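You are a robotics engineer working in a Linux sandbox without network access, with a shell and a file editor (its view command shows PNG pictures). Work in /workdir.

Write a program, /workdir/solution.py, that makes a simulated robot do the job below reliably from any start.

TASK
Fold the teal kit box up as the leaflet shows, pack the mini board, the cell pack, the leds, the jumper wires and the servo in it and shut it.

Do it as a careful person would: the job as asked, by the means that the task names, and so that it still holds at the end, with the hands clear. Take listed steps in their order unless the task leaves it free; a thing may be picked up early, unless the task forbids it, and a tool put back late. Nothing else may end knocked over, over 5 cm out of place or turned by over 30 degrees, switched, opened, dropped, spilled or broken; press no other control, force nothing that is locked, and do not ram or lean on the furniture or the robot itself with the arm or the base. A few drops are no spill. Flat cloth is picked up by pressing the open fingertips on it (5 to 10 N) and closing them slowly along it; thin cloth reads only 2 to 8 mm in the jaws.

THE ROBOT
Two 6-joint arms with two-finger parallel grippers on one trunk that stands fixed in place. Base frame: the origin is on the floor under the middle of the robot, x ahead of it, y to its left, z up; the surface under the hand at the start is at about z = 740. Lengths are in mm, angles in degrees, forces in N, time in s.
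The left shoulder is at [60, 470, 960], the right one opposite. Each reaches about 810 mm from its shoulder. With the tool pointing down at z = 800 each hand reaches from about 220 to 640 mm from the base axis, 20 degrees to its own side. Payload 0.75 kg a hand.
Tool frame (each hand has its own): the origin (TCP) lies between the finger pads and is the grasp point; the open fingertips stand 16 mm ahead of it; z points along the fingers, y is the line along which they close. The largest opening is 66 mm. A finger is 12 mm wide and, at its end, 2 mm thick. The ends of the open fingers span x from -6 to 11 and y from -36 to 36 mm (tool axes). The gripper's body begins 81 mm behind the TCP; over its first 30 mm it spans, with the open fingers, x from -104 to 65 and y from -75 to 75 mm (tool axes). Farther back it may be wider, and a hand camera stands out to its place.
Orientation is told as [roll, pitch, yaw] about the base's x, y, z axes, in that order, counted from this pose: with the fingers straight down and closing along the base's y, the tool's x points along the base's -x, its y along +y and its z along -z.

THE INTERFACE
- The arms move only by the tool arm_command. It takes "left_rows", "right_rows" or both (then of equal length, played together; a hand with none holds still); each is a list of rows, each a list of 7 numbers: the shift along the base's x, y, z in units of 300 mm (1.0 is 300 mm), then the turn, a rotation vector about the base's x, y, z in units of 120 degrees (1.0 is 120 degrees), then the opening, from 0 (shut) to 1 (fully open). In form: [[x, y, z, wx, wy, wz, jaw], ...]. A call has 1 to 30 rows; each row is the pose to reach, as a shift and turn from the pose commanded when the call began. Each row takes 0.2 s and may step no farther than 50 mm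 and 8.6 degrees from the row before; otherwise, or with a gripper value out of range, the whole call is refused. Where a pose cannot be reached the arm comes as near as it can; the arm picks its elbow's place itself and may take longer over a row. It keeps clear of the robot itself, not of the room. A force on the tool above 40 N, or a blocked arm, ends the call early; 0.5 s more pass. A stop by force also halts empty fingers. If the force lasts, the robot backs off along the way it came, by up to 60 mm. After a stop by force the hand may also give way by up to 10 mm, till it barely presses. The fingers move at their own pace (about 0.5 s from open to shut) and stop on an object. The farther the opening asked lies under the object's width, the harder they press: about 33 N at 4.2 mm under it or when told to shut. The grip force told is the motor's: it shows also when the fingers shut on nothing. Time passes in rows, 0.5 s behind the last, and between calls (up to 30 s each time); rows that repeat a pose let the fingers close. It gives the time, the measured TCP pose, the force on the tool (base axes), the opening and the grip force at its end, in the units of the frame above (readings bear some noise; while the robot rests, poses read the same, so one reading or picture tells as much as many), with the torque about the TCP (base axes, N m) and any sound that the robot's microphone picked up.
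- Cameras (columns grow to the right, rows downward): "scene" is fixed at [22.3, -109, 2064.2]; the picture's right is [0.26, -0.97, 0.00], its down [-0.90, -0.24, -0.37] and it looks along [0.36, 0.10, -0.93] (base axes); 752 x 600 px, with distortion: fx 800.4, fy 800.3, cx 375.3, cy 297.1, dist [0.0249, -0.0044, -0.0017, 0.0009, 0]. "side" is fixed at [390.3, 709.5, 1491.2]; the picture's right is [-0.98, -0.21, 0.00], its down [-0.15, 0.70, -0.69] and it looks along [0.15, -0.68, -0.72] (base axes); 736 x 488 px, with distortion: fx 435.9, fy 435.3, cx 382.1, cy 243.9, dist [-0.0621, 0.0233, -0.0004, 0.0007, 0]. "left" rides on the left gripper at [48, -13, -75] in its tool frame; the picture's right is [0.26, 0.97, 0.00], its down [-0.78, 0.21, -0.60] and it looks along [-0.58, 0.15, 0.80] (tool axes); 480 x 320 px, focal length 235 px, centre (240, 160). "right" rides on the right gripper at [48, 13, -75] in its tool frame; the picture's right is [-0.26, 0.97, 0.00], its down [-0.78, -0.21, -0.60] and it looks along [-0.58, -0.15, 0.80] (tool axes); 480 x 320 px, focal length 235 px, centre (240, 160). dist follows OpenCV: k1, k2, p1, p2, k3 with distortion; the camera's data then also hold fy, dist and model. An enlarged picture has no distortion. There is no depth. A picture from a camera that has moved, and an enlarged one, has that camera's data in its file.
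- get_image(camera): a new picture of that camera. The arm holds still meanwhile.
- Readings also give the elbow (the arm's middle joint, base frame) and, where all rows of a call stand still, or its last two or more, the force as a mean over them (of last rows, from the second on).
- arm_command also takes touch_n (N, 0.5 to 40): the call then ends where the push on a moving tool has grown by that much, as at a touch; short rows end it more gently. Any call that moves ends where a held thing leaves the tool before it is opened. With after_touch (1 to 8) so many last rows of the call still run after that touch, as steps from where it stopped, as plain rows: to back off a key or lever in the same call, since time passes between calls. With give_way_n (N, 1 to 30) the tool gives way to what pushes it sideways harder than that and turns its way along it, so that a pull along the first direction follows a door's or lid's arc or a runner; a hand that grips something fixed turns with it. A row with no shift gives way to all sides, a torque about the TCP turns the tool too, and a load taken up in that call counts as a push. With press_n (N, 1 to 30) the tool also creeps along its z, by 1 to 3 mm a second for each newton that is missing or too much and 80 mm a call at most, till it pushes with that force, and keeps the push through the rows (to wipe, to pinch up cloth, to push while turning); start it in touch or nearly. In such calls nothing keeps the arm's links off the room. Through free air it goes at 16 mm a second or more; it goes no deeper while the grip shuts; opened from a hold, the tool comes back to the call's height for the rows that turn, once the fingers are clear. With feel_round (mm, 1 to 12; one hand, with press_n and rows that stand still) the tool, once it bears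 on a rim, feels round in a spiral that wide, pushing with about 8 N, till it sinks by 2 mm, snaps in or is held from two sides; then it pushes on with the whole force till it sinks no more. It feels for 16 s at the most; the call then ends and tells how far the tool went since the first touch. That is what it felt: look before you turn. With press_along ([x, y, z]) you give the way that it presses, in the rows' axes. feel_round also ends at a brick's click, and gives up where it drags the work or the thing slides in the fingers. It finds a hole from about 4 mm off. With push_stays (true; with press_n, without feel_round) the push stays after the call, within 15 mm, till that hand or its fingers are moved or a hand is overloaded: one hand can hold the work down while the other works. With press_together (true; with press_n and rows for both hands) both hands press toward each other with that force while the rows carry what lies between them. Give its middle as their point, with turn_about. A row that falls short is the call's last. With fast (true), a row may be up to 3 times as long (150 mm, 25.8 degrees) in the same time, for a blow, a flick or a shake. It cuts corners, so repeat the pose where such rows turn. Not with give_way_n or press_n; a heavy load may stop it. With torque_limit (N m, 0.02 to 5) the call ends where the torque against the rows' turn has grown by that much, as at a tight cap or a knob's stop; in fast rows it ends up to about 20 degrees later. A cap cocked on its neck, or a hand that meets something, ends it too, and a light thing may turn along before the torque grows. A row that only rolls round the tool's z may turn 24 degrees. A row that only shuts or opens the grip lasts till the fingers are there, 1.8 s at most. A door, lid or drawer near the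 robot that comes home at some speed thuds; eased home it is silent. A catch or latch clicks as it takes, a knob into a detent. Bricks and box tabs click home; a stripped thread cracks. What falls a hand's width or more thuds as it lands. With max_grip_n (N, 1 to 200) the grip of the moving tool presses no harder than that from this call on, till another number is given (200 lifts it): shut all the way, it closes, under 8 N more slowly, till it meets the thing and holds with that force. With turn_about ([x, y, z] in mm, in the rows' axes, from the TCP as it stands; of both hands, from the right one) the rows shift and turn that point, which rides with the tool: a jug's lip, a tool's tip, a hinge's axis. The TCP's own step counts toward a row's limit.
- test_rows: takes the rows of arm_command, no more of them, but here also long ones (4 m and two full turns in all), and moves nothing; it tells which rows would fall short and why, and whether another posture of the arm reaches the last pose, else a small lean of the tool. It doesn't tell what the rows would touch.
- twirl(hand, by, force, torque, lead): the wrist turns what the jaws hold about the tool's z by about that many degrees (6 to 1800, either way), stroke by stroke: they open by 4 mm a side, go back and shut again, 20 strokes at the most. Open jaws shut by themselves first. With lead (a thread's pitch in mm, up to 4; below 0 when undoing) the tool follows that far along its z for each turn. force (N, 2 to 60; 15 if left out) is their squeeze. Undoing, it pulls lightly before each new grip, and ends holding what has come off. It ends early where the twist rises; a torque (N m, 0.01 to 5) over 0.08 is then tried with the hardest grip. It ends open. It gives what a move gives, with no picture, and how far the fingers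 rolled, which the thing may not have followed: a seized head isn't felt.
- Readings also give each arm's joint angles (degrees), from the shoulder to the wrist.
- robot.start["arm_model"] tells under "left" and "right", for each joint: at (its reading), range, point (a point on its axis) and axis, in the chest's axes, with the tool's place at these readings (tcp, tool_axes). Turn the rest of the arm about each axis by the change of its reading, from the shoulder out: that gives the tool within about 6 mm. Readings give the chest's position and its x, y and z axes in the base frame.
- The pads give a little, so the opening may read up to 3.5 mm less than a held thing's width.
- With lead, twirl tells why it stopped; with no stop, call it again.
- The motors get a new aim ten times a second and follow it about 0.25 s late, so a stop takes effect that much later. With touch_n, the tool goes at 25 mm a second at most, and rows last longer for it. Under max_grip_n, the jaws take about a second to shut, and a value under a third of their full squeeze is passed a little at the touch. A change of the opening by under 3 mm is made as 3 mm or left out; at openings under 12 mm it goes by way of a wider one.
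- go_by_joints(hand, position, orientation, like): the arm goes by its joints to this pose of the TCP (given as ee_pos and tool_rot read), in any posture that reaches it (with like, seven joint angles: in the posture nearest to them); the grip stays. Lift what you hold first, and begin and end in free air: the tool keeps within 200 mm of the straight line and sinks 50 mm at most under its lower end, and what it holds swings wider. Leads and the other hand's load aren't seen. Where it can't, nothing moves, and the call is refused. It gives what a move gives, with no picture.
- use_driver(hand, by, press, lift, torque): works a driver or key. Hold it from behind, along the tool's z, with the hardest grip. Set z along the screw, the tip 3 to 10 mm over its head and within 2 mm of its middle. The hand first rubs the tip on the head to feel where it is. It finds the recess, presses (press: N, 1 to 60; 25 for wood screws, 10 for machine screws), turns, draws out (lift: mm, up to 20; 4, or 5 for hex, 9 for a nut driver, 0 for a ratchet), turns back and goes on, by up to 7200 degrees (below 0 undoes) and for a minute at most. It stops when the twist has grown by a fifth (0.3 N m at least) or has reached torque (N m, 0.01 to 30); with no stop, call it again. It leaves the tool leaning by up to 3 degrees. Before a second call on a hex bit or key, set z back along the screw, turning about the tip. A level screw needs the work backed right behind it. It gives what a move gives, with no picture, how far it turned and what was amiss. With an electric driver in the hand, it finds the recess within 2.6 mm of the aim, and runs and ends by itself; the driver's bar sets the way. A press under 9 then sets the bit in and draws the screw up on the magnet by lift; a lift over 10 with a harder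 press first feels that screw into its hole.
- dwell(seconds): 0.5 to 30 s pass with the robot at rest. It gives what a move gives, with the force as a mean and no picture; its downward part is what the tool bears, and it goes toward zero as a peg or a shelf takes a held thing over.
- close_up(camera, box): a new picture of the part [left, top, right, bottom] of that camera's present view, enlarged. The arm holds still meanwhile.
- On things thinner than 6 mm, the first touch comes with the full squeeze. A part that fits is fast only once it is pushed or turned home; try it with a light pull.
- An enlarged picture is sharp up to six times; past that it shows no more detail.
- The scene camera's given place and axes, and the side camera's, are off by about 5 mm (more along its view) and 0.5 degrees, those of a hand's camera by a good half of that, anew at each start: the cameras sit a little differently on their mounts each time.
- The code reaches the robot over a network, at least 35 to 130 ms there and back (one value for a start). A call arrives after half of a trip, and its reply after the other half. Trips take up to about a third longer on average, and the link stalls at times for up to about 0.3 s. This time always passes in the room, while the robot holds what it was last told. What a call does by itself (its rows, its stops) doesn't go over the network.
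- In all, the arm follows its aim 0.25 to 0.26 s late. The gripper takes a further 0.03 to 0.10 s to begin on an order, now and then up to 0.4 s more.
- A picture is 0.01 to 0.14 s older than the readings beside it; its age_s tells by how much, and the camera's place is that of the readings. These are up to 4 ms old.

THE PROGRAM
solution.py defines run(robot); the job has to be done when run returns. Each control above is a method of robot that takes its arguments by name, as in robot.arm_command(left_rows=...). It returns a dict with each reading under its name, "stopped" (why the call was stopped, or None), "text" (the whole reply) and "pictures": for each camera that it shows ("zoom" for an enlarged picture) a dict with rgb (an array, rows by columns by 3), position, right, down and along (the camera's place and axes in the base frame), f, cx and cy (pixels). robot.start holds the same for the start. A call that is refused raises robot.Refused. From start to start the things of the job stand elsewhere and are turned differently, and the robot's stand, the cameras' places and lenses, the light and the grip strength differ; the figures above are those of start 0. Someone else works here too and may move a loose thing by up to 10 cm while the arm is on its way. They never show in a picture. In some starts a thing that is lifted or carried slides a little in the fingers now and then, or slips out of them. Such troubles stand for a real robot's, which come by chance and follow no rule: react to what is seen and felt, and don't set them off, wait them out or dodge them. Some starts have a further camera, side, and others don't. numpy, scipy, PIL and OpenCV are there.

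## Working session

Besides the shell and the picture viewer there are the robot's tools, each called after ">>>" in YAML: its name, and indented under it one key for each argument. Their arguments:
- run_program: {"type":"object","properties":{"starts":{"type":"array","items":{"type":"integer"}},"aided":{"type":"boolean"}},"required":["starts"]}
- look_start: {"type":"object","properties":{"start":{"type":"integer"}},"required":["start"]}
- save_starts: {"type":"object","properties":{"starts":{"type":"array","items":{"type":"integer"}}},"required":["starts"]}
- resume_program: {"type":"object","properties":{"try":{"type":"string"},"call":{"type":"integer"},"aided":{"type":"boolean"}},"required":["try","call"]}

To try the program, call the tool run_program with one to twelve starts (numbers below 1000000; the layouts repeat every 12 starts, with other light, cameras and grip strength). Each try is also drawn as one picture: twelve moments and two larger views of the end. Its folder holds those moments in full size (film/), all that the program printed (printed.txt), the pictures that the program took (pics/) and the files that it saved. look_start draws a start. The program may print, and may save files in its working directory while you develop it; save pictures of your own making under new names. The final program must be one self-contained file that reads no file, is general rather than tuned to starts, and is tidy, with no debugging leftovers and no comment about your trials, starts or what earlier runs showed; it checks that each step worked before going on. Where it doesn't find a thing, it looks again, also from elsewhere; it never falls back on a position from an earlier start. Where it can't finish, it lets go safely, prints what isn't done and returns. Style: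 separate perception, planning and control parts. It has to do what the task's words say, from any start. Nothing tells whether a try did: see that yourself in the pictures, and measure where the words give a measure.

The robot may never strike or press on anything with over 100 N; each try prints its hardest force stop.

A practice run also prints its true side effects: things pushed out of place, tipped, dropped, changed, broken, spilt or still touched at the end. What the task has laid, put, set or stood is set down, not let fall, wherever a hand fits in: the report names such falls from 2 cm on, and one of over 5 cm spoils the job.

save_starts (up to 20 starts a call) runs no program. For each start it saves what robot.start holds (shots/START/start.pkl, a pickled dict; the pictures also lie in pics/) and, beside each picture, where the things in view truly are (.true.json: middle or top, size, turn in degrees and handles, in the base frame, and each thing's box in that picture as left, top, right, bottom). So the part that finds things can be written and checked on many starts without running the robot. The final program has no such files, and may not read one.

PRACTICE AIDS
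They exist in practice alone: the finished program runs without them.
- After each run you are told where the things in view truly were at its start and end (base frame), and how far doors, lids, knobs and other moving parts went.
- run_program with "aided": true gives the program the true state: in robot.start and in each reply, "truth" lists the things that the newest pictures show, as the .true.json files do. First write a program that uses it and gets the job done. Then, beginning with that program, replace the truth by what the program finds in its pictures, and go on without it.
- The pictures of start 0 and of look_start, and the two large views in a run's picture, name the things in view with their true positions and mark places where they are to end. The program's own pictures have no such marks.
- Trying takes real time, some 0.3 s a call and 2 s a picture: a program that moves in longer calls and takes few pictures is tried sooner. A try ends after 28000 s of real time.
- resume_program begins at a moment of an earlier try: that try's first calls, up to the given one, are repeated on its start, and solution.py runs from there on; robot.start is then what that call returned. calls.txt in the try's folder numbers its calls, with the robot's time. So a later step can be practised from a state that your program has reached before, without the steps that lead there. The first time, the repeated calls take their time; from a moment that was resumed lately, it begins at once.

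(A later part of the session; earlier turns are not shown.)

```bash
cd /workdir && cat src/g_pack.py src/h_job.py
```

```text
# ======================================================================== packing

class Packer:
    """The right hand's work with the packets."""

    def __init__(self, rig, eyes):
        self.rig, self.eyes, self.arm = rig, eyes, rig.right

    def heights(self, without, box=None):
        others = [p for name, p in self.eyes.packets.items() if name != without]
        return height_map(self.eyes.table, box or self.eyes.box, others)

    def level(self, packet):
        """The height of what the packet lies on."""
        return CARD * Plan.read(Plan.covered([self.eyes.box.hulls()["floor"]]), packet.origin)

    def stow(self, name):
        """Put a packet into the box; one that is out of easy reach is brought nearer first."""
        heights = self.heights(name)
        if not self.transfer(name, slots(self.eyes.box, self.eyes.packets[name], heights)[:12], heights):
            self.put_aside(name, Plan.distance(Plan.covered(self.eyes.box.hulls().values())) < 45)

    def put_aside(self, name, zone):
        """Take a packet to a free place on the table, outside a zone."""
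        heights, packet = self.heights(name), self.eyes.packets[name]
        if not self.transfer(name, free_spots(self.arm, packet, self.eyes.table, heights, zone), heights):
            self.slide(packet, heights)

    def hover(self, tip, R):
        height = max(tip[2] - TABLE, 55) if np.linalg.norm((tip - self.arm.tip)[:2]) < 60 else 110
        self.rig.travel("right", tip, R, OPENING, height, self.arm.model.joints(tip, R)[0])

    def transfer(self, name, goals, heights):
        """Pick a packet up and set it down at one of the goals; False if there is no way to do so."""
        eyes, packet = self.eyes, self.eyes.packets[name]
        for _ in range(4):
            plan = plan_transfer(self.arm, packet, self.level(packet), goals, heights)
            if not plan:
                return False
            take, put, goal, above = plan
            self.hover(above, take.R)
            seen = eyes.packet_near(packet)
            if not seen:
                eyes.packed.pop(name, None)
                raise Trouble(f"the {name} is no longer where it was")
            seen = seen.put(Frame(*seen.origin[:2], packet.yaw + wrap(seen.yaw - packet.yaw, 180)))
            if seen.is_near(packet, 10, 8) and (seen.size == packet.size).all():
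                break
            packet = seen
        else:
            raise Trouble(f"the {name} does not stay in one place")
        eyes.packed.pop(name, None)
        take.tip, take.R = seen.at(packet.local(take.tip)), seen.R @ packet.R.T @ take.R
        self.carry(name, take, put, heights, self.level(goal) > 0)
        if self.level(goal):
            self.hover(viewing_place(self.arm, put.tip, put.R, 75), put.R)
            eyes.packed[name] = eyes.packet_near(packet.put(goal)) or packet.put(goal), eyes.box
        return True

    def holds(self, grasp):
        return grasp.width - 6 < self.arm.width < grasp.width + 4

    def check_hold(self, name, grasp):
        if not self.holds(grasp):
            raise Trouble(f"the {name} is not in the fingers")

    def carry(self, name, take, put, heights, into_box):
        """Grip, carry and set down. In trouble, a packet that is still held goes back to where it was."""
        rig = self.rig
        rig.move(speed=80, right=[Aim(take.tip - 30 * take.R[:, 2], take.R, take.jaw), Aim(take.tip)])
        rig.move(right=Aim(take.tip + np.clip(take.tip - self.arm.tip, -3, 3)))
        rig.move(hold=3, right=Aim(jaw=0))
        try:
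            self.check_hold(name, take)
            rig.move(speed=110, right=carrying_path(take, put, heights))
            self.check_hold(name, take)
            if into_box:
                self.eyes.see_unmoved(5, 3)
        except Trouble:
            if self.holds(take):
                rig.move(speed=80, right=carrying_path(self.arm.aim, take, heights))
                self.set_down(name, take)
            raise
        self.set_down(name, put)

    def set_down(self, name, grasp):
        rig = self.rig
        self.check_hold(name, grasp)
        rig.move(speed=70, hold=1, right=Aim(grasp.tip + 12 * Z))
        self.check_hold(name, grasp)
        aside = np.clip(grasp.tip - self.arm.tip, -3, 3) * [0.6, 0.6, 0]
        rig.move(speed=30, hold=1, right=Aim(grasp.tip + aside))
        rig.move(hold=2, right=Aim(jaw=grasp.jaw))
        rig.move(speed=80, right=Aim(grasp.tip - 62 * grasp.R[:, 2]))

    def search(self):
        """Look over the table with the hand's camera for packets that the scene camera does not show."""
        for x, y in ((380, -140), (520, -100), (560, -260), (480, -400), (340, -380), (420, -260)):
            if len(self.eyes.packets) == len(PACKETS):
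                break
            R = tool_axes([0.45, 0.3, -1], [-0.55, 0.83, 0])
            self.rig.travel("right", self.arm.nearest(np.array([x, y, TABLE + 170]), R), R, OPENING, 170)
            self.eyes.packets = find_packets(self.rig.hand_view("right")[0]) | self.eyes.packets

    def slide(self, packet, heights):
        """Move a packet that cannot be gripped where it lies, with a fingertip on its top."""
        top, step, R, above = plan_slide(self.arm, packet, self.level(packet), self.eyes.table, heights)
        self.hover(above, R)
        seen = self.eyes.packet_near(packet)
        if not seen or not seen.is_near(packet, 10, 181):
            raise Trouble(f"the {packet.name} is no longer where it was")
        top = top + seen.origin - packet.origin
        self.rig.move(hold=3, right=Aim(jaw=0))
        self.rig.move(right=Aim(top - 25 * R[:, 2]))
        self.rig.move(speed=30, right=[Aim(top + 5 * Z), Aim(top), Aim(force=-4 * Z),
                                       Aim(top + step, force=unit(step) * 2 - 4 * Z)])
        self.rig.back_off("right", 50)

# ======================================================================== the job

# Hand poses over the blank for calibrating an arm: u, v, height, the fingers' slant along u and v, their roll.
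CALIBRATION_POSES = [(-40, 90, 130, 0, 0.2, -60), (-60, 60, 110, 0.3, 0.6, -80), (40, 60, 120, 0.5, 0.3, -50),
                     (60, 20, 110, 0.1, 0.9, -20), (-20, 40, 140, -0.3, 0.8, 0), (-80, 0, 120, -0.2, 0.3, 20),
                     (0, 20, 130, 0.4, 0.5, 50), (60, 40, 110, 0.6, 0.6, 80), (-60, -20, 110, 0.2, 1, 30),
                     (0, 0, 100, 0, 0.6, -30)]
MOST_TRIES = 6
EARS = {f"{SIDE[s]} {END[f]} ear": (s, f) for f in (1, -1) for s in SIDE}
WALL_DOUBTS = [{f"{side} wall": angles(72, 96)} for side in SIDE.values()]
FRONT_DOUBTS = [{"front wall": angles(0, 90, 15), "wall top": (50, 90), "inner wall": (0, 30, 60, 90)},
                {"front wall": angles(0, 93, 3)}]
LID_DOUBTS = [{"back wall": angles(0, 90, 6), "lid": (0, 15, 30, 45, 60, 75, 91)},
              {"back wall": angles(0, 91)}, {"lid": angles(-3, 93)}]
TUCK_DOUBT = {"tuck": angles(0, 90)}


class Step:
    """A piece of work: what it is called, how it is done, and the folds that it may change."""

    def __init__(self, name, action, doubts=()):
        self.name, self.action, self.doubts = name, action, doubts


class Job:
    """Decides from what is seen which step comes next, and repeats those that did not work."""

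    def __init__(self, robot):
        self.rig = Rig(robot)
        self.eyes = Eyes(self.rig)
        self.folder, self.packer = Folder(self.rig, self.eyes), Packer(self.rig, self.eyes)
        self.tries, self.passed = collections.Counter(), set()
        self.table, self.stations = None, {}
        self.to_do = [("folding the tray", self.next_for_tray), ("folding the lid", self.next_for_lid),
                      ("packing", self.next_for_packing), ("shutting the lid", self.next_for_shutting)]

    @property
    def box(self):
        return self.eyes.box

    def prepare(self):
        """Find the things, and learn from pictures of the blank where the hands truly are."""
        self.rig.park(*HANDS)
        self.eyes.find_blank()
        for hand in HANDS:
            if not any(self.calibrate(hand) for _ in range(3)):
                raise Trouble(f"the {hand} hand's camera does not find the blank")
        self.eyes.survey()
        offset = np.mean([arm.model.errors[6:8] for arm in self.rig.arms.values()], 0)
        self.table = self.eyes.table
        self.stations = plan_stations(self.table, self.box, offset)

    def calibrate(self, hand):
        arm, box, side, shots = self.rig.arms[hand], self.box, 1 if hand == "left" else -1, []
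        for u, v, z, slant_u, slant_v, roll in CALIBRATION_POSES:
            R = tool_axes([slant_u, -side * slant_v, -1], about_z(side * (roll - 55)) @ Y)
            tips = (box.at(u, v * side, z) + np.array([-0.5, 0.7 * side, 0]) * back for back in range(0, 200, 15))
            tip = next((p for p in tips if can_work_at(arm, p, R, 15)), None)
            if tip is not None:
                with contextlib.suppress(Trouble):      # a picture from short of the pose serves as well
                    self.rig.move(speed=200, spin=40, **{hand: Aim(tip, R, OPENING)})
                shots.append((*self.rig.hand_view(hand), box))
        self.rig.park(hand)
        if not self.eyes.look().is_near(box, 1.5, 0.5):
            return False
        agreeing, miss = calibrate_arm(arm.model, shots)
        if agreeing < 300 or miss > 0.8:
            arm.model.errors[:] = 0
            return False
        arm.adopt()
        try:
            touch = self.folder.touch(hand)
        except Trouble:
            touch = None
        self.rig.park(hand)
        if touch:
            calibrate_arm(arm.model, shots, [touch])
            arm.adopt()
        self.eyes.look()
        return bool(touch)

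    def work(self):
        while self.to_do:
            step = self.to_do[0][1]()
            if step:
                self.take(step)
            else:
                self.to_do.pop(0)

    def take(self, step):
        if self.tries[step.name] >= MOST_TRIES:
            raise Trouble(f"could not {step.name}")
        try:
            step.action()
        except Trouble as trouble:
            print(f"{step.name}: {trouble}")
            self.let_go()
        self.tries[step.name] += 1
        self.rig.park(*HANDS)
        self.eyes.look(*step.doubts)

    def let_go(self):
        """Loosen any grip and draw back the hands that are at work, the one that holds the box down last."""
        for arm in sorted(self.rig.arms.values(), key=lambda arm: -arm.tip[2]):
            with contextlib.suppress(Trouble):
                arm.adopt()
                if 3 < arm.width < OPENING - 3:
                    self.rig.move(hold=2, **{arm.name: Aim(jaw=min(OPENING, arm.width + 16), force=0)})
                if arm.tip[2] < TABLE + 200:
                    self.rig.back_off(arm.name, 70)

    def at_station(self, station, step):
        """The step, or first what brings the box to the station for it and makes room there."""
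        goal, eyes, moving = self.stations[station], self.eyes, f"move the box for the {station}"
        slack = 0.5 if self.tries[step.name] >= 2 and self.tries[moving] < 4 else 1
        there = self.box.is_near(goal, 14 * slack, 3.5 * slack)
        there = there and (has_foothold(self.table, self.box, station) or self.tries[moving] > 2)
        eyes.survey()
        if not there:
            self.packer.search()
        path = [self.box] if there else plan_drag(eyes.table, self.box, goal)
        zone = work_zone(self.box, path, self.stations, station)
        for name, packet in sorted(eyes.packets.items(), key=lambda item: item[1].origin[0]):
            in_the_way = Plan.read(zone, packet.footprint(-8 if there else 0)).any()
            if in_the_way and not is_stowed(self.box, packet, -10) and self.tries[f"put the {name} aside"] < 5:
                return Step(f"put the {name} aside", lambda: self.packer.put_aside(name, zone))
        move = self.folder.tow if self.front_stands() else self.folder.drag
        return step if there else Step(moving, lambda: move(path))

    def stands(self, panel, least):
        """Whether a panel is folded far enough. One that has passed before may since have been pushed back a little."""
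        if self.box[panel] < (min(least, 68) if panel in self.passed else least):
            return False
        self.passed.add(panel)
        return True

    def front_stands(self):
        """Whether the front wall is upright, which it stays only while the inner wall is hooked over the ears."""
        return self.box["front wall"] > 80

    def next_for_tray(self):
        box, folder, tries = self.box, self.folder, self.tries
        if self.front_stands():
            folder.expect({"wall top": 90, "inner wall": 90})
            n = tries["seat the tabs"]
            step = Step("seat the tabs", lambda: folder.fold_front(n + 1), FRONT_DOUBTS + WALL_DOUBTS)
            return None if self.rig.clicks >= 2 or n >= 2 else self.at_station("front", step)
        for s, side in SIDE.items():
            wall = f"{side} wall"
            ears = [ear for ear in EARS if ear.startswith(side)]
            n = tries[f"fold the {wall}"]
            if not self.stands(wall, 85.5 - n):
                doubts = [{wall: angles(0, 99)}, *({ear: angles(-60, 15, 3)} for ear in ears)]
                return self.at_station(wall, Step(f"fold the {wall}", lambda: folder.fold_wall(s, n), doubts))
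        for ear, (s, f) in EARS.items():
            if box[ear] < 78 and (f > 0 or box["front wall"] < 20):
                doubts = WALL_DOUBTS + [{ear: angles(-60, 111)}]
                return self.at_station("front", Step(f"fold the {ear}", lambda: folder.fold_ear(s, f), doubts))
        n = tries["square the walls"]
        leaning = [s for s, side in SIDE.items() if box[f"{side} wall"] < 86 - n]
        if leaning:
            step = Step("square the walls", lambda: folder.square_walls(leaning, n), WALL_DOUBTS)
            return self.at_station("front", step)
        if box["front wall"] < 20 and not self.stands("wall top", 35):
            n = tries["crease the wall's top"]
            return self.at_station("front", Step("crease the wall's top", lambda: folder.crease_wall_top(n),
                                                 [{"wall top": angles(0, 75), "inner wall": (0,)}]))
        n = tries["fold the front wall"]
        step = Step("fold the front wall", lambda: folder.fold_front(n), FRONT_DOUBTS + WALL_DOUBTS)
        return self.at_station("front", step)

    def next_for_lid(self):
        box, folder, tries = self.box, self.folder, self.tries
        if box["back wall"] > 15:
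            return None
        for s, side in SIDE.items():
            wing = f"{side} wing"
            n = tries[f"fold the {wing}"]
            if not self.stands(wing, 86.5 - n):
                step = Step(f"fold the {wing}", lambda: folder.fold_wing(s, n), [{wing: angles(0, 105)}])
                return self.at_station(wing if wing in LID_STATIONS else "lid", step)
        if box["tuck"] < 38:
            n = tries["crease the tuck"]
            return self.at_station("lid", Step("crease the tuck", lambda: folder.crease_tuck(n), [TUCK_DOUBT]))
        return self.at_station("lid", Step("fold the back wall", folder.fold_back_wall, LID_DOUBTS))

    def next_for_packing(self):
        eyes, shoulder = self.eyes, self.rig.right.model.chain.shoulder
        eyes.survey()
        self.packer.search()
        effort = {name: np.linalg.norm(packet.origin - shoulder) + 100 * self.tries[f"pack the {name}"]
                  for name, packet in eyes.packets.items() if not is_stowed(self.box, packet)}
        if effort:
            name = min(effort, key=effort.get)
            step = Step(f"pack the {name}", lambda: self.packer.stow(name))
            return step if self.box.is_near(self.stations["lid"], 25, 10) else self.at_station("lid", step)
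        for name in PACKETS:
            if name not in eyes.packets:
                return Step(f"find the {name}", lambda: None)
        return None

    def next_for_shutting(self):
        if self.box["back wall"] > 82 and self.box["lid"] > 82:
            return None
        step = Step("shut the lid", self.folder.shut_lid, LID_DOUBTS + [TUCK_DOUBT])
        return step if self.box.is_near(self.stations["lid"], 25, 10) else self.at_station("lid", step)


def run(robot):
    job = Job(robot)
    try:
        job.prepare()
        job.work()
        print("The kit box is folded, packed and shut.")
    except Exception as trouble:
        job.let_go()
        with contextlib.suppress(Trouble):
            job.rig.park(*HANDS)
        print(f"Stopped: {trouble}. Not done: {', '.join(name for name, _ in job.to_do)}.")
```

```bash
cd /workdir && cat src/d_plan.py src/e_control.py
```

```text
# ======================================================================== planning

# Where the box has to lie for each part of the work, so that both arms reach it: x, y, turn.
TRAY_STATIONS = {"near wall": (425, 15, 0), "far wall": (385, 12, 3), "front": (385, 10, 1)}
LID_STATIONS = {"near wing": (395, -135, 0), "lid": (395, -135, 0)}
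# Where a finger takes up a flap that may lie by the table's edge: u, v.
FOOTHOLDS = {"near wall": (-149.5, -58), "near wing": (-136.8, 218)}
# The closing direction, in the box's frame, that turns each hand's camera away from the work.
ACROSS = {"left": 0, "right": 180}
# What the wings and the tuck leave free of the box's floor: u from, u to, v from, v to.
FLOOR_ROOM = np.array([-83, 83, -65, 76.5])
# The platform that carries the arms, with the room that the robot keeps from it.
PLATFORM_FRONT, PLATFORM_TOP = 203.0, 878.0


def lean(frame, u, v, closing):
    """Tool axes with the hand leaning so many degrees toward +u and +v, closing along an azimuth."""
    return tool_axes(-frame.dir(np.tan(np.radians(u)), np.tan(np.radians(v)), 1),
                     frame.dir(cos(closing), sin(closing), 0))


def low_corner(R):
    """How far the lowest corner of a fingertip lies under its middle."""
    return 5 * abs(R[2, 0]) + 2 * abs(R[2, 1])


def least_lean(arm, axes, points, start=0, spare=10):
    """The first of axes(start), axes(start + 2), ... with which the arm reaches all the points."""
    for angle in range(start, 60, 2):
        if all(arm.can_reach(p, axes(angle), spare) for p in points):
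            return axes(angle)
    raise Trouble(f"the {arm.name} hand cannot reach {np.round(points[0])}")


def plan_press(arm, box, spot, tilt, height):
    """How to come down on a spot (u, v, z) of the box: as tilt says, else nearer, leaning more or rolled a little.

    Gives the spot and the tool's axes.
    """
    to_u, to_v, closing = tilt
    changes = itertools.product((0, 10, 20, 30), range(0, 30, 2), (0, -10, 10, -20, 20))
    for nearer, more, roll in sorted(changes, key=lambda c: c[0] + 2 * c[1] + abs(c[2])):
        R, (u, v, z) = lean(box, to_u, to_v + np.copysign(more, to_v), closing + roll), spot - nearer * X
        over, close, on = arm.nearest(box.at(u, v, height), R), box.at(u, v, z + 20), box.at(u, v, z)
        if arm.can_reach(close, R, 10) and arm.follow([Aim(over, R, 0, 0), Aim(close), Aim(on)]) is not None:
            return np.array([u, v, z]), R
    raise Trouble(f"the {arm.name} hand cannot reach {np.round(box.at(spot))}")


@functools.cache
def hand_shape(jaw):
    """Points on the outside of the fingers and of the gripper's body, in tool axes from the fingertips."""
    points = []
    for back in np.arange(0, 91, 6.0):
        wide = min(back / 62, 1)
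        points += itertools.product(np.linspace(-5 - 17 * wide, 5 + 22 * wide, 5),
                                    np.array([-1, 1]) * (jaw / 2 + 2 + min(0.4 * back, 23)), [-back])
    for x0, x1, y, back in ((-20, 20, 73, 90), (40, 60, 22, 82), (-112, -20, 25, 105)):
        points += itertools.product(np.arange(x0, x1 + 1, 10), np.arange(-y, y + 1, 10), [-back, -back - 30])
    return np.array(points)


def can_work_at(arm, tip, R, spare=8.0):
    """Whether the arm reaches a pose at which its hand is also clear of the robot's own platform."""
    if not arm.can_reach(tip, R, spare):
        return False
    p, R = arm.model.chain.forward(arm.model.joints(tip, R)[0])
    x, _, z = (p + TIP * R[:, 2] + hand_shape(OPENING) @ R.T).T
    return ((x > PLATFORM_FRONT) | (z > PLATFORM_TOP)).all()


def height_map(table, box, packets):
    """How high things stand on each cell of the table."""
    grid = np.where(table.tall, 250, np.where(table.other, 20, 0)).astype(np.float32)
    for points in [*box.hulls().values(), *(p.points() for p in packets)]:
        grid = np.maximum(grid, Plan.covered([points]) * (points[:, 2].max() - TABLE))
    return grid


def is_clear(heights, tip, R, jaw):
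    """Whether the hand touches nothing at this pose and on its way there from behind."""
    points = tip + hand_shape(jaw) @ R.T
    points = np.vstack([points - back * R[:, 2] for back in (0, 20, 40)])
    return (points[:, 2] - TABLE - Plan.read(heights, points)).min() > 0.5


def swept(box, path):
    """The cells that the box passes over on its way through these frames."""
    frames = [a.toward(b, share) for a, b in zip(path, path[1:]) for share in np.linspace(0, 1, 12)]
    return Plan.covered(h for frame in frames for h in box.put(frame).hulls().values())


def has_foothold(table, frame, station):
    """Whether the finger that takes up the flap comes down well on the table or well off it."""
    if station not in FOOTHOLDS:
        return True
    edge = frame.at(*FOOTHOLDS[station], 0)
    return Plan.read(table.inside, edge) > 18 or Plan.read(table.outside, edge) > 6


def plan_stations(table, box, offset):
    """The stations, shifted as far as the table's edge and other things on the table require."""
    def place(stations, right):
        placed = {}
        for name, (x, y, yaw) in stations.items():
            x -= right / 2 * (name == "far wall")       # so that the left hand still reaches across
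            frames = [Frame(*(offset + [x + dx, y - right]), yaw) for dx in sorted(range(-8, 31, 2), key=abs)]
            placed[name] = max(frames, key=lambda f: all(has_foothold(table, f.moved(d, 0), name) for d in (-5, 5)))
        return placed

    room = Plan.distance(table.other)
    options = [place(TRAY_STATIONS, right) for right in range(0, 53, 4)]
    return max(options, key=lambda s: min(room[swept(box, list(s.values()))].min(), 11)) | place(LID_STATIONS, 0)


def plan_drag(table, box, goal):
    """Frames through which to drag the box to a goal: at once, or first back from things beside the lid."""
    crowding = np.maximum(0, 12 - Plan.distance(table.other)) ** 2
    paths = [[goal]] + [[box.moved(0, -back), goal] for back in (20, 40, 60, 80)]
    paths += [[Frame(box.origin[0], goal.origin[1], box.yaw), goal]]
    costs = [crowding[swept(box, [box] + path)].sum() + 20 * n for n, path in enumerate(paths)]
    return paths[int(np.argmin(costs))]


def work_zone(box, path, stations, station):
    """The cells that the box and the fingers will need on a path to a station, and from there on."""
    def patch(frame, u, v0, v1):
        return frame.at(np.array(list(itertools.product((-u, u), (v0, v1), [0]))))

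    patches = [patch(stations[name], *size) for name in LID_STATIONS for size in ((98, -88, 300), (108, -98, 90))]
    if station in TRAY_STATIONS:
        path = path + [stations["far wall"], stations["front"]]
        patches += [patch(stations["front"], 200, -150, 300), patch(stations["front"], 25, -235, 0)]
    return Plan.distance(swept(box, [box, *path]) | Plan.covered(patches)) < 12


class Grasp:
    """How to take a packet: the tool's axes, the fingertips' place, the width between them and the opening."""

    def __init__(self, tip, R, width, jaw):
        self.tip, self.R, self.width, self.jaw = tip, R, width, jaw

    def carried(self, start, goal, level):
        """The same grasp once the packet has gone from one frame to another, at a height over the table."""
        return Grasp(goal.at(start.local(self.tip)) + level * Z, goal.R @ start.R.T @ self.R, self.width,
                     self.width + 7)


def grasps(arm, packet, heights, level=0.0):
    """The grasps that the arm reaches and has room for, the most upright first."""
    found = []
    for axis, flip in itertools.product((1, 0), (1, -1)):
        closing, width = flip * packet.R[:, axis], packet.size[axis]
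        for tilt in sorted(range(-60, 61, 6), key=abs) if width < 56 else []:
            R = turn(closing * tilt) @ tool_axes(-Z, closing)
            tip = packet.origin + (level + max(5, packet.size[2] - 14) + low_corner(R)) * Z + 4 * R[:, 2] * [1, 1, 0]
            if can_work_at(arm, tip, R) and can_work_at(arm, tip + 30 * Z, R):
                jaws = [j for j in (min(OPENING, width + 24), width + 12) if is_clear(heights, tip, R, j)]
                if jaws:
                    cost = abs(tilt) + 9 * (axis == 0) + 5 * (jaws[0] < width + 14)
                    found.append((cost, Grasp(tip, R, width, jaws[0])))
                    break
    return [grasp for _, grasp in sorted(found, key=lambda f: f[0])]


def free_spots(arm, packet, table, heights, zone):
    """Frames on the table outside the zone where the packet has room; the near, roomy and easily reached first."""
    room = np.min([Plan.distance(heights > 0), Plan.distance(zone) + 16 * ~zone, table.inside + 10 * table.top,
                   Plan.distance(table.tall) - 50], 0)
    places = Plan.POINTS[::2, ::2].reshape(-1, 3)
    reach = np.linalg.norm((places - arm.model.chain.shoulder)[:, :2], axis=1)
    usable = (reach > 290) & (reach < 640) & (places[:, 0] > 285) & (Plan.read(room, places) > 20)
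    places, beyond, found = places[usable], np.maximum(reach[usable] - 555, 0), []
    for yaw in (90, 0):
        footprint = packet.put(Frame(0, 0, yaw)).footprint() - TABLE * Z
        least = Plan.read(room, places[:, None] + footprint).min(1)
        cost = np.linalg.norm(places - packet.origin, axis=1) - 10 * np.minimum(least, 24) + 300 * (least < 17)
        found += [(c, Frame(*p[:2], yaw)) for c, p in zip((cost + 20 * beyond)[least > 10], places[least > 10])]
    return [(frame, 0.0) for _, frame in sorted(found, key=lambda f: f[0])[:900:5]]


def slots(box, packet, heights):
    """Places in the box (frame, height): the packet's own slot, else the lowest and nearest with room."""
    slot, found = PACKETS[packet.name].slot, []
    for du, dv in itertools.product(range(-99, 100, 3), range(-75, 76, 3)):
        frame = box.moved(*(slot + [du, dv]), 90)
        if is_stowed(box, packet.put(frame), 3):
            level = Plan.read(heights, packet.put(frame).footprint(1)).max()
            found.append((level * 20 + np.hypot(du, dv), frame, level))
    return [(frame, level) for _, frame, level in sorted(found, key=lambda f: f[0])[:400]
            if level + packet.size[2] < WALL_TOP - 10]


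def is_stowed(box, packet, margin=0.0):
    """Whether the packet lies in the box, clear of where the wings and the tuck come down."""
    u, v, _ = box.local(packet.points()).T
    return ((np.array([u.min(), u.max(), v.min(), v.max()]) - FLOOR_ROOM) * [1, -1, 1, -1] >= margin).all()


def viewing_place(arm, tip, R, height):
    """Where the open hand stands, this much higher than a pose at a packet, so that its camera sees the packet."""
    return arm.nearest(tip + 14 * R[:, 0] * [1, 1, 0] + height * R[:, 2] / R[2, 2], R)


def viewing_height(packet, heights):
    return 37 + Plan.read(heights, packet.footprint(40)).max().clip(18, WALL_TOP)


def plan_transfer(arm, packet, level, goals, heights):
    """A grasp, the same grasp at a goal, that goal (the first that works) and the place to look from. Else None."""
    takes = grasps(arm, packet, heights, level)
    for (frame, goal_level), take, half_turn in itertools.product(goals, takes, (0, 180)):
        goal = frame.moved(0, 0, half_turn)
        put = take.carried(packet, goal, goal_level - level)
        if (abs(wrap(goal.yaw - packet.yaw)) < 135 and can_work_at(arm, put.tip, put.R)
                and is_clear(heights, put.tip + 2 * Z, put.R, put.jaw - 4)):
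            above = viewing_place(arm, take.tip, take.R, viewing_height(packet, heights))
            way = [Aim(above, take.R, 0, 0), Aim(take.tip), *carrying_path(take, put, heights), Aim(put.tip)]
            if arm.follow(way + [Aim(put.tip - 62 * put.R[:, 2])]) is not None:
                return take, put, goal, above
    return None


def plan_slide(arm, packet, level, table, heights):
    """How to slide a packet toward more room and easier reach.

    Gives the fingertip's place, its step, the tool's axes and the place to look from.
    """
    room = np.minimum(Plan.distance(heights > CARD + 1), table.inside + 5)
    easy = arm.model.chain.shoulder + [340, 180, 0]

    def worth(step):
        nearer = np.linalg.norm((packet.origin - easy)[:2]) - np.linalg.norm((packet.origin + step - easy)[:2])
        blocked = any(Plan.read(room, packet.footprint(-4) + step * share).min() == 0 for share in (0.5, 1))
        return min(Plan.read(room, packet.footprint() + step).min(), 30) + 0.5 * nearer - 200 * blocked

    steps = [about_z(a) @ X * length for a in range(0, 360, 20) for length in (25, 60)]
    near_end = min(packet.footprint(-7), key=lambda p: np.linalg.norm(p - easy))
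    for step, spot in itertools.product(sorted(steps, key=worth, reverse=True)[:6], (packet.origin, near_end)):
        for tilt, toward, roll in itertools.product(range(0, 61, 10), range(0, 360, 45), (90, -90, 0, 180)):
            R = tool_axes(-Z * cos(tilt) - about_z(toward) @ X * sin(tilt), about_z(toward + roll) @ X)
            top = spot + (level + packet.size[2] + low_corner(R)) * Z
            if all(can_work_at(arm, p, R) and is_clear(heights, p, R, 0) for p in (top, top + step)):
                above = viewing_place(arm, top, R, viewing_height(packet, heights) - 10)
                if arm.follow([Aim(above, R, 0, 0), Aim(top - 25 * R[:, 2]), Aim(top), Aim(top + step)]) is not None:
                    return top, step, R, above
    raise Trouble(f"the {packet.name} is out of reach")


def carrying_path(take, put, heights):
    """Way points from one grasp to above another that keep the packet low, but clear of all on the way."""
    shares = np.linspace(0, 1, 3 + int(np.linalg.norm(put.tip - take.tip) / 30))
    path = [Aim(take.tip, take.R, 0, 0).toward(Aim(put.tip, put.R, 0, 0), share) for share in shares]
    under = cv2.dilate(np.minimum(heights, WALL_TOP), cv2.getStructuringElement(cv2.MORPH_ELLIPSE, (41, 41)))
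    for aim in path:
        aim.tip[2] = TABLE + 22 + Plan.read(under, aim.tip)
    return path

# ======================================================================== control

DEAD_BAND = np.array([0.29, 0.68, 0.47, 0.2, 0.15, 0.3])      # joint friction, degrees
STIFFNESS = np.array([85, 200, 180, 45, 150, 10.0])           # N m per radian
SAG = np.array([[0, 0, 0], [1.0, 0.3, 0.5], [0, 0.3, 0.9], [0, 0, 0], [0, 0, 0], [0, 0, 0]])
ROW_TIME = 0.2
PARKING = {"left": np.array([300, 560, 1000.0]), "right": np.array([300, -540, 1000.0])}


class Aim:
    """A way point: fingertips' middle, tool axes, opening (mm) and the force to exert (N).

    What is left out stays as it was.
    """

    def __init__(self, tip=None, R=None, jaw=None, force=None):
        self.tip = None if tip is None else np.asarray(tip, float)
        self.R = R
        self.jaw = jaw
        self.force = None if force is None else np.zeros(3) + force

    def after(self, last):
        return Aim(*(getattr(last, k) if getattr(self, k) is None else getattr(self, k)
                     for k in ("tip", "R", "jaw", "force")))

    def toward(self, other, share):
        return Aim(self.tip + share * (other.tip - self.tip),
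                   turn(share * rotvec(other.R @ self.R.T)) @ self.R,
                   self.jaw + share * (other.jaw - self.jaw),
                   self.force + share * (other.force - self.force))


class Arm:
    """One arm: its latest readings, what is wanted of it and what it was last told."""

    def __init__(self, name, reading):
        self.name = name
        self.model = ArmModel(name)
        self.read(reading)
        self.drag = np.zeros(6)
        self.told = self.model.chain.forward(self.q)
        self.aim = Aim(jaw=OPENING, force=0)
        self.adopt()

    def read(self, reading):
        self.q = np.delete(reading[self.name + "_joint angles"], 2)
        self.width = reading[self.name + "_width"]
        self.force = np.array(reading[self.name + "_ft_force"])
        self.read_pose = np.array(reading[self.name + "_ee_pos"]), from_rpy(reading[self.name + "_tool_rot"])

    @property
    def tip(self):
        return self.model.tip(self.q)[0]

    @property
    def R(self):
        return self.model.tip(self.q)[1]

    def adopt(self):
        """Take the place where the hand has got to as the one wanted."""
        self.aim = Aim(self.tip, self.R).after(self.aim)
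        self.wanted = self.q.copy()

    def can_reach(self, tip, R, spare=8.0):
        q, left = self.model.joints(tip, R)
        return left > spare and joint_margin(q) > 4 and abs(q[4]) > 6

    def nearest(self, tip, R):
        """The nearest point toward the shoulder that the hand can get to."""
        for _ in range(30):
            if self.model.joints(tip, R)[1] > 8:
                break
            tip = tip + 8 * unit((self.model.chain.shoulder - tip + HAND_LENGTH * R[:, 2]) * [1, 1, 0])
        return tip

    def follow(self, aims, near=None):
        """The joints after going straight through these way points; None if the wrist would have to turn over."""
        last, q = aims[0], self.model.joints(aims[0].tip, aims[0].R, near)[0]
        for aim in aims[1:]:
            aim = aim.after(last)
            for share in np.linspace(0.1, 1, 10):
                step = last.toward(aim, share)
                new, spare = self.model.joints(step.tip, step.R, q)
                if spare < 3 or joint_margin(new) < 3 or abs(new[4]) < 8 or np.abs(new - q).max() > 40:
                    return None
                q = new
            last = aim
        return q

    def setpoint(self, q, drag, force):
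        """The pose to command so that the soft joints come to q, moving against friction."""
        J, levers = self.model.chain.statics(q)
        lead = DEAD_BAND * drag - SAG @ levers + np.degrees(J.T @ force / STIFFNESS)
        return self.model.chain.forward(q + lead)

    def rows(self, aims):
        """For each aim: the pose to command, the aim itself, its joints and their direction of travel."""
        rows, q, drag = [], self.wanted, self.drag
        for aim in aims:
            new, spare = self.model.joints(aim.tip, aim.R, q)
            if spare < 1 or joint_margin(new) < 1:
                raise Trouble(f"the {self.name} hand cannot reach {np.round(aim.tip)}")
            drag, q = np.clip(drag + (new - q) / 0.1, -1, 1), new
            rows.append((self.setpoint(q, drag, aim.force), aim, q, drag))
        return rows


class Rig:
    """The robot's controls, in true coordinates."""

    def __init__(self, robot):
        self.robot = robot
        self.arms = {h: Arm(h, robot.start) for h in HANDS}
        self.left, self.right = self.arms["left"], self.arms["right"]
        self.clicks = 0

    def call(self, control, **arguments):
        try:
            reply = getattr(self.robot, control)(**arguments)
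        except self.robot.Refused as refusal:
            raise Trouble(f"{control} was refused: {refusal}") from None
        if "left_ee_pos" in reply:
            for arm in self.arms.values():
                arm.read(reply)
        self.clicks += str(reply.get("heard")).count("click")
        return reply

    def bulk(self):
        """Balls (middle, radius) that hold both arms."""
        balls = []
        for arm in self.arms.values():
            elbow, wrist, R, _ = arm.model.chain.links(arm.q)
            for a, b in ((arm.model.chain.shoulder, elbow), (elbow, wrist)):
                balls += [(a + (b - a) * share, 85) for share in np.linspace(0, 1, 6)]
            balls += [(arm.tip - back * R[:, 2], radius) for back, radius in ((30, 70), (120, 140))]
        return balls

    def hand_view(self, hand):
        """A picture by a hand's camera, with the joints and the camera's given mount."""
        arm = self.arms[hand]
        view = View(self.call("get_image", camera=hand)["pictures"][hand])
        p, R = arm.read_pose
        mount = (view.place - p) @ R, R.T @ view.axes
        view.place, view.axes = arm.model.camera(arm.q, mount)
        return view, arm.q.copy(), mount

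    def _halted(self, hands):
        """After a stop, the commanded pose is the one from which the arm sags to where it is."""
        for arm in (self.arms[h] for h in hands):
            arm.told = arm.setpoint(arm.q, np.zeros(6), np.zeros(3))
            arm.aim = Aim(force=0).after(arm.aim)
            arm.adopt()

    def jump(self, hand, tip, R, near=None):
        """Go by the joints through free air; this also makes the commanded pose known."""
        arm = self.arms[hand]
        q, _ = arm.model.joints(tip, R, near)
        pose = arm.model.chain.forward(q)
        reply = self.call("go_by_joints", hand=hand, position=pose[0].tolist(), orientation=to_rpy(pose[1]).tolist(),
                          like=np.insert(q, 2, 0).tolist())
        if reply["stopped"]:
            self._halted([hand])
            raise Trouble(reply["stopped"])
        arm.told, arm.drag, arm.aim = pose, np.zeros(6), Aim(force=0).after(arm.aim)
        arm.adopt()

    def move(self, speed=130.0, spin=35.0, hold=0, **paths):
        """Lead one or both hands through way points, given as left=... and right=..., in step."""
        paths = {h: p if isinstance(p, list) else [p] for h, p in paths.items()}
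        fine = {h: [] for h in paths}
        last = {h: self.arms[h].aim for h in paths}
        for i in range(max(map(len, paths.values()))):
            goal = {h: p[min(i, len(p) - 1)].after(last[h]) for h, p in paths.items()}
            need = max(max(np.linalg.norm(goal[h].tip - last[h].tip) / speed,
                           np.linalg.norm(rotvec(goal[h].R @ last[h].R.T)) / spin,
                           np.linalg.norm(goal[h].force - last[h].force) / 20) for h in paths)
            n = max(1, int(np.ceil(need / ROW_TIME - 1e-6)))
            for h in paths:
                fine[h] += [last[h].toward(goal[h], k / n) for k in range(1, n + 1)]
            last = goal
        rows = {h: self.arms[h].rows(fine[h] + fine[h][-1:] * hold) for h in paths}
        while any(rows.values()):
            rows = self._within_limits(rows)
            done = self._send({h: r[:30] for h, r in rows.items()})
            rows = {h: r[done:] for h, r in rows.items()}

    def _within_limits(self, rows):
        """Split rows that step farther than the interface allows."""
        out = {h: [] for h in rows}
        before = {h: self.arms[h].told for h in rows}
        for step in zip(*rows.values()):
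            shifts = {h: (r[0][0] - before[h][0], rotvec(r[0][1] @ before[h][1].T)) for h, r in zip(rows, step)}
            n = 1 + int(max(max(np.linalg.norm(d) / 47, np.linalg.norm(w) / 8.3) for d, w in shifts.values()))
            for h, row in zip(rows, step):
                (p, R), (d, w) = before[h], shifts[h]
                out[h] += [((p + d * k / n, turn(w * k / n) @ R),) + row[1:] for k in range(1, n + 1)]
                before[h] = row[0]
        return out

    def _send(self, rows):
        """Play rows; gives how many of them were done."""
        arguments = {}
        for h, part in rows.items():
            p0, R0 = self.arms[h].told
            arguments[h + "_rows"] = [
                np.r_[(p - p0) / 300, rotvec(R @ R0.T) / 120, np.clip(aim.jaw / OPENING, 0, 1)].tolist()
                for (p, R), aim, _, _ in part]
        reply = self.call("arm_command", **arguments)
        stopped = reply["stopped"] or ""
        row = re.search(r"row (\d+)", stopped)
        done = min(int(row[1]) if row else 30, len(next(iter(rows.values()))))
        for h, part in rows.items():
            arm = self.arms[h]
            arm.told, arm.aim, arm.wanted, arm.drag = part[done - 1]
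        if "left the tool" in stopped:       # also comes when a fold gives way between the fingers
            for arm in (self.arms[h] for h in rows):
                arm.told = arm.setpoint(arm.q, np.zeros(6), np.zeros(3))
            return max(done - 1, 1)
        if stopped or "out of reach" in reply["text"]:
            self._halted(rows)
            raise Trouble(stopped or "a pose was out of reach")
        return done

    def rise(self, hand, height):
        """Stop pushing and go up to at least this height over the table."""
        arm = self.arms[hand]
        if arm.aim.force.any():
            arm.adopt()
            self.move(**{hand: Aim(force=0)})
        if arm.aim.tip[2] < TABLE + height - 5:
            self.move(**{hand: Aim(arm.nearest(np.r_[arm.aim.tip[:2], TABLE + height], arm.aim.R))})

    def back_off(self, hand, distance):
        """Stop pushing and draw the fingers back along themselves."""
        arm = self.arms[hand]
        arm.adopt()
        self.move(**{hand: [Aim(force=0), Aim(arm.tip - distance * arm.R[:, 2])]})

    def travel(self, hand, tip, R, jaw, height, near=None):
        """Go up to a height, across, and down to a pose, in the usual posture or else the one near given joints."""
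        arm = self.arms[hand]
        self.rise(hand, height)
        over = Aim(arm.nearest(np.r_[tip[:2], max(tip[2], TABLE + height)], R), R, jaw)
        posture, reached = arm.model.joints(over.tip, R, near)[0], arm.follow([arm.aim, over], arm.wanted)
        if reached is None or np.abs(reached - posture).max() > 1:
            self.rise(hand, 170)
            self.jump(hand, arm.nearest(np.r_[tip[:2], max(over.tip[2], TABLE + 190)], R), R, posture)
        self.move(speed=200, spin=40, **{hand: [over, Aim(tip)]})

    def park(self, *hands):
        """Take hands up and aside, out of the scene camera's way."""
        for hand in hands:
            if np.linalg.norm(self.arms[hand].tip - PARKING[hand]) > 40:
                self.rise(hand, 170)
                self.jump(hand, PARKING[hand], DOWN)
```

```bash
cd /workdir && sed -n 477,590p runs/074_start328/log.txt | cut -c1-260; ls runs/074_start328/pics | tail -30
```

```text
== 577 pack the cell pack (sim 848 real 442)
  578 hover:32 R 135,-110,97 e -6,-1,-6 F -5,-2,1 | 
  hand sees cell pack [0.3 1.3] -1 [54. 32. 16.]
  580 carry:71 R 139,-94,4 e -3,-1,-1 F 2,0,2 | 
  581 carry:72 R 141,-93,5 e -4,1,-1 F -8,-4,2 | 
  582 carry:73 R 141,-92,5 e -4,1,-1 F -8,-3,2 w31.0 | 
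  583 carry:76 R 43,-31,78 e -2,-0,-5 F 7,5,-0 w31.0 | 
  584 look [ 399.  -112.5] 0.8 q0.94 err [ 0.1 -0.6 -0.3] nfe=84(90) LID=-1(11)
  585 set_down:90 R 43,-32,16 e -3,-1,-4 F 0,-1,0 w31.0 | 
  586 set_down:93 R 44,-29,8 e -3,1,-0 F -7,-6,6 w31.0 | 
  587 set_down:94 R 45,-29,6 e -2,2,-2 F -3,-2,2 | 
  588 set_down:95 R 43,-31,66 e -2,0,-4 F 1,-1,-3 | 
  589 hover:32 R 42,-31,80 e -3,-0,-3 F 1,-1,-2 | 
  590 hover:32 R 45,-48,80 e 0,-3,-3 F 7,6,-2 | 
  hand sees cell pack [0.5 2.1] 2 [54. 32. 16.]
  592 take:100 R 45,-47,166 e 0,-2,-4 F -1,0,-4 | 
  594 look [ 399.4 -112.5] 0.8 q0.94 err [-0.5 -0.6 -0.3] nfe=84(90) LID=-1(11)
== 596 pack the leds (sim 872 real 457)
  597 hover:32 R 202,-97,62 e 0,1,0 F 2,1,2 | 
  hand sees leds [ 0.7 -1. ] -1 [48. 34. 17.]
  599 carry:71 R 233,-105,5 e -1,-1,-1 F -9,-5,1 | 
  600 carry:72 R 234,-104,7 e -1,-1,-1 F -11,-4,2 | 
  601 carry:73 R 236,-103,7 e 1,0,-1 F 1,1,1 w46.5 | 
  602 carry:76 R 163,-130,18 e -1,0,-4 F 8,5,-4 w46.5 | 
  603 set_down:90 R 164,-130,18 e -0,-0,-1 F 2,1,2 w46.5 | 
  604 set_down:93 R 163,-131,8 e -1,-1,1 F -7,-3,6 w46.5 | 
  605 set_down:94 R 162,-130,5 e -2,-1,-1 F -8,-2,6 | 
  606 set_down:95 R 144,-130,62 e -1,-0,-4 F 7,4,-2 | 
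  607 take:100 R 143,-129,166 e -2,1,-4 F -1,-0,-3 | 
  609 look [ 399.4 -112.6] 0.8 q0.94 err [-0.5 -0.7 -0.3] nfe=83(90) LID=-1(11)
== 611 pack the leds (sim 891 real 468)
  612 hover:32 R 158,-145,58 e -2,0,-2 F 2,0,2 | 
  hand sees leds [0.6 1.3] 0 [48. 34. 17.]
  614 carry:71 R 159,-130,4 e -2,-0,-1 F 3,0,2 | 
  615 carry:72 R 160,-130,4 e -3,-0,-3 F -9,-4,2 | 
  616 carry:73 R 161,-128,4 e -2,1,-2 F -10,-4,2 w32.5 | 
  617 carry:76 R 158,-130,14 e -4,-0,-8 F -7,-3,1 w32.5 | 
  618 set_down:90 R 161,-129,15 e -1,1,-2 F -5,-2,1 w32.5 | 
  619 set_down:93 R 164,-129,4 e 1,1,-1 F -3,-1,1 w32.5 | 
  620 set_down:94 R 164,-129,4 e 1,1,-1 F -4,-1,2 | 
  621 set_down:95 R 160,-131,62 e -3,-1,-5 F -1,-1,-4 | 
  622 take:100 R 161,-130,164 e -2,-0,-6 F -1,-0,-2 | 
  624 look [ 399.4 -112.6] 0.8 q0.94 err [-0.5 -0.7 -0.3] nfe=83(90) LID=-1(11)
== 626 pack the leds (sim 909 real 478)
  627 hover:32 R 162,-143,58 e -3,2,-2 F 1,1,2 | 
  hand sees leds [0.4 1.2] 0 [48. 34. 17.]
  629 carry:71 R 163,-130,3 e -3,0,-2 F -1,-1,1 | 
  630 carry:72 R 166,-128,5 e -2,2,-2 F -9,-5,2 | 
  631 carry:73 R 167,-128,6 e -2,2,-1 F -10,-3,1 w32.7 | 
  632 carry:76 R 160,-130,16 e -2,0,-6 F 10,4,-3 w32.7 | 
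  633 set_down:90 R 162,-130,15 e -1,-0,-2 F 1,0,2 w32.7 | 
  634 set_down:93 R 162,-129,5 e -1,0,-0 F -7,-4,6 w32.7 | 
  635 set_down:94 R 164,-129,4 e 0,1,-1 F -5,-3,2 | 
  636 set_down:95 R 159,-131,62 e -3,-1,-5 F -1,-0,-3 | 
  637 take:100 R 160,-130,166 e -2,-0,-4 F -1,-0,-3 | 
  639 look [ 399.4 -112.7] 0.8 q0.94 err [-0.5 -0.8 -0.3] nfe=83(90) LID=-2(11)
== 641 pack the leds (sim 928 real 487)
  642 hover:32 R 159,-144,57 e -3,1,-3 F 2,-0,2 | 
  hand sees leds [0.6 1.4] 0 [48. 34. 17.]
  644 carry:71 R 161,-129,3 e -3,1,-2 F -1,-1,4 | 
  645 carry:72 R 163,-131,3 e -3,0,-4 F -8,-3,2 | 
  646 carry:73 R 164,-131,4 e -2,1,-3 F -7,-3,2 w32.5 | 
  647 carry:76 R 161,-130,16 e -2,-1,-6 F 10,4,-4 w32.5 | 
  648 set_down:90 R 160,-130,14 e -3,0,-3 F 3,-0,1 w32.5 | 
  649 set_down:93 R 162,-128,3 e -2,2,-2 F -10,-3,3 w32.5 | 
  650 set_down:94 R 163,-128,2 e -2,2,-3 F -9,-5,2 | 
  651 set_down:95 R 160,-129,61 e -3,0,-6 F 0,-0,-3 | 
  652 take:100 R 162,-128,166 e -1,2,-4 F -1,1,-3 | 
  654 look [ 399.4 -112.7] 0.8 q0.94 err [-0.5 -0.8 -0.3] nfe=83(90) LID=-2(11)
== 656 pack the leds (sim 947 real 497)
  657 hover:32 R 163,-138,58 e 0,4,-2 F 2,1,3 | 
  hand sees leds [-0.1  0.7] 0 [48. 34. 17.]
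  659 carry:71 R 162,-126,3 e -1,1,-2 F 3,1,2 | 
  660 carry:72 R 161,-127,3 e -4,1,-4 F -6,-1,-0 | 
  661 carry:73 R 162,-129,3 e -2,-1,-4 F -1,0,0 w32.7 | 
  662 carry:76 R 160,-130,17 e -2,-0,-5 F 10,5,-3 w32.7 | 
  663 set_down:90 R 159,-130,12 e -3,-1,-5 F -3,-0,2 w32.7 | 
  664 set_down:93 R 163,-129,2 e -1,0,-3 F -8,-3,2 w32.7 | 
  665 set_down:94 R 163,-129,2 e -1,0,-3 F -9,-4,1 | 
  666 set_down:95 R 161,-130,61 e -2,0,-6 F -1,0,-4 | 
  667 take:100 R 161,-131,165 e -2,-1,-5 F -2,-0,-2 | 
  669 look [ 399.4 -112.7] 0.8 q0.94 err [-0.5 -0.8 -0.3] nfe=83(90) LID=-2(11)
== 671 pack the leds (sim 966 real 507)
  672 hover:32 R 161,-142,58 e -3,1,-2 F 2,1,2 | 
  hand sees leds [0.4 1. ] 0 [48. 34. 17.]
  674 carry:71 R 162,-128,3 e -2,0,-2 F 2,0,1 | 
  675 carry:72 R 163,-128,3 e -4,1,-4 F -6,-3,2 | 
  676 carry:73 R 164,-127,4 e -3,1,-3 F -8,-4,0 w32.7 | 
  677 carry:76 R 160,-129,17 e -2,0,-5 F 10,4,-2 w32.7 | 
  678 set_down:90 R 160,-130,15 e -3,-0,-2 F 1,-0,3 w32.7 | 
  679 set_down:93 R 163,-128,3 e -2,1,-2 F -9,-4,2 w32.7 | 
  680 set_down:94 R 163,-128,3 e -1,1,-2 F -9,-4,2 | 
  681 set_down:95 R 162,-129,62 e -1,1,-5 F 0,0,-3 | 
  682 take:100 R 159,-130,165 e -3,-0,-5 F -1,-1,-4 | 
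  684 look [ 399.4 -112.7] 0.8 q0.94 err [-0.5 -0.8 -0.3] nfe=83(90) LID=-2(11)
== 686 pack the leds (sim 984 real 516)
ERR Trouble('could not pack the leds') take:93 < take:74 < work:87 < go:94
682_zoom.json
682_zoom.png
683_scene.json
683_scene.png
684_zoom.json
684_zoom.png
686_right.json
686_right.png
697_zoom.json
697_zoom.png
698_scene.json
698_scene.png
699_zoom.json
699_zoom.png
701_right.json
701_right.png
712_zoom.json
712_zoom.png
713_scene.json
713_scene.png
714_zoom.json
714_zoom.png
716_right.json
716_right.png
727_zoom.json
727_zoom.png
728_scene.json
728_scene.png
729_zoom.json
729_zoom.png
```

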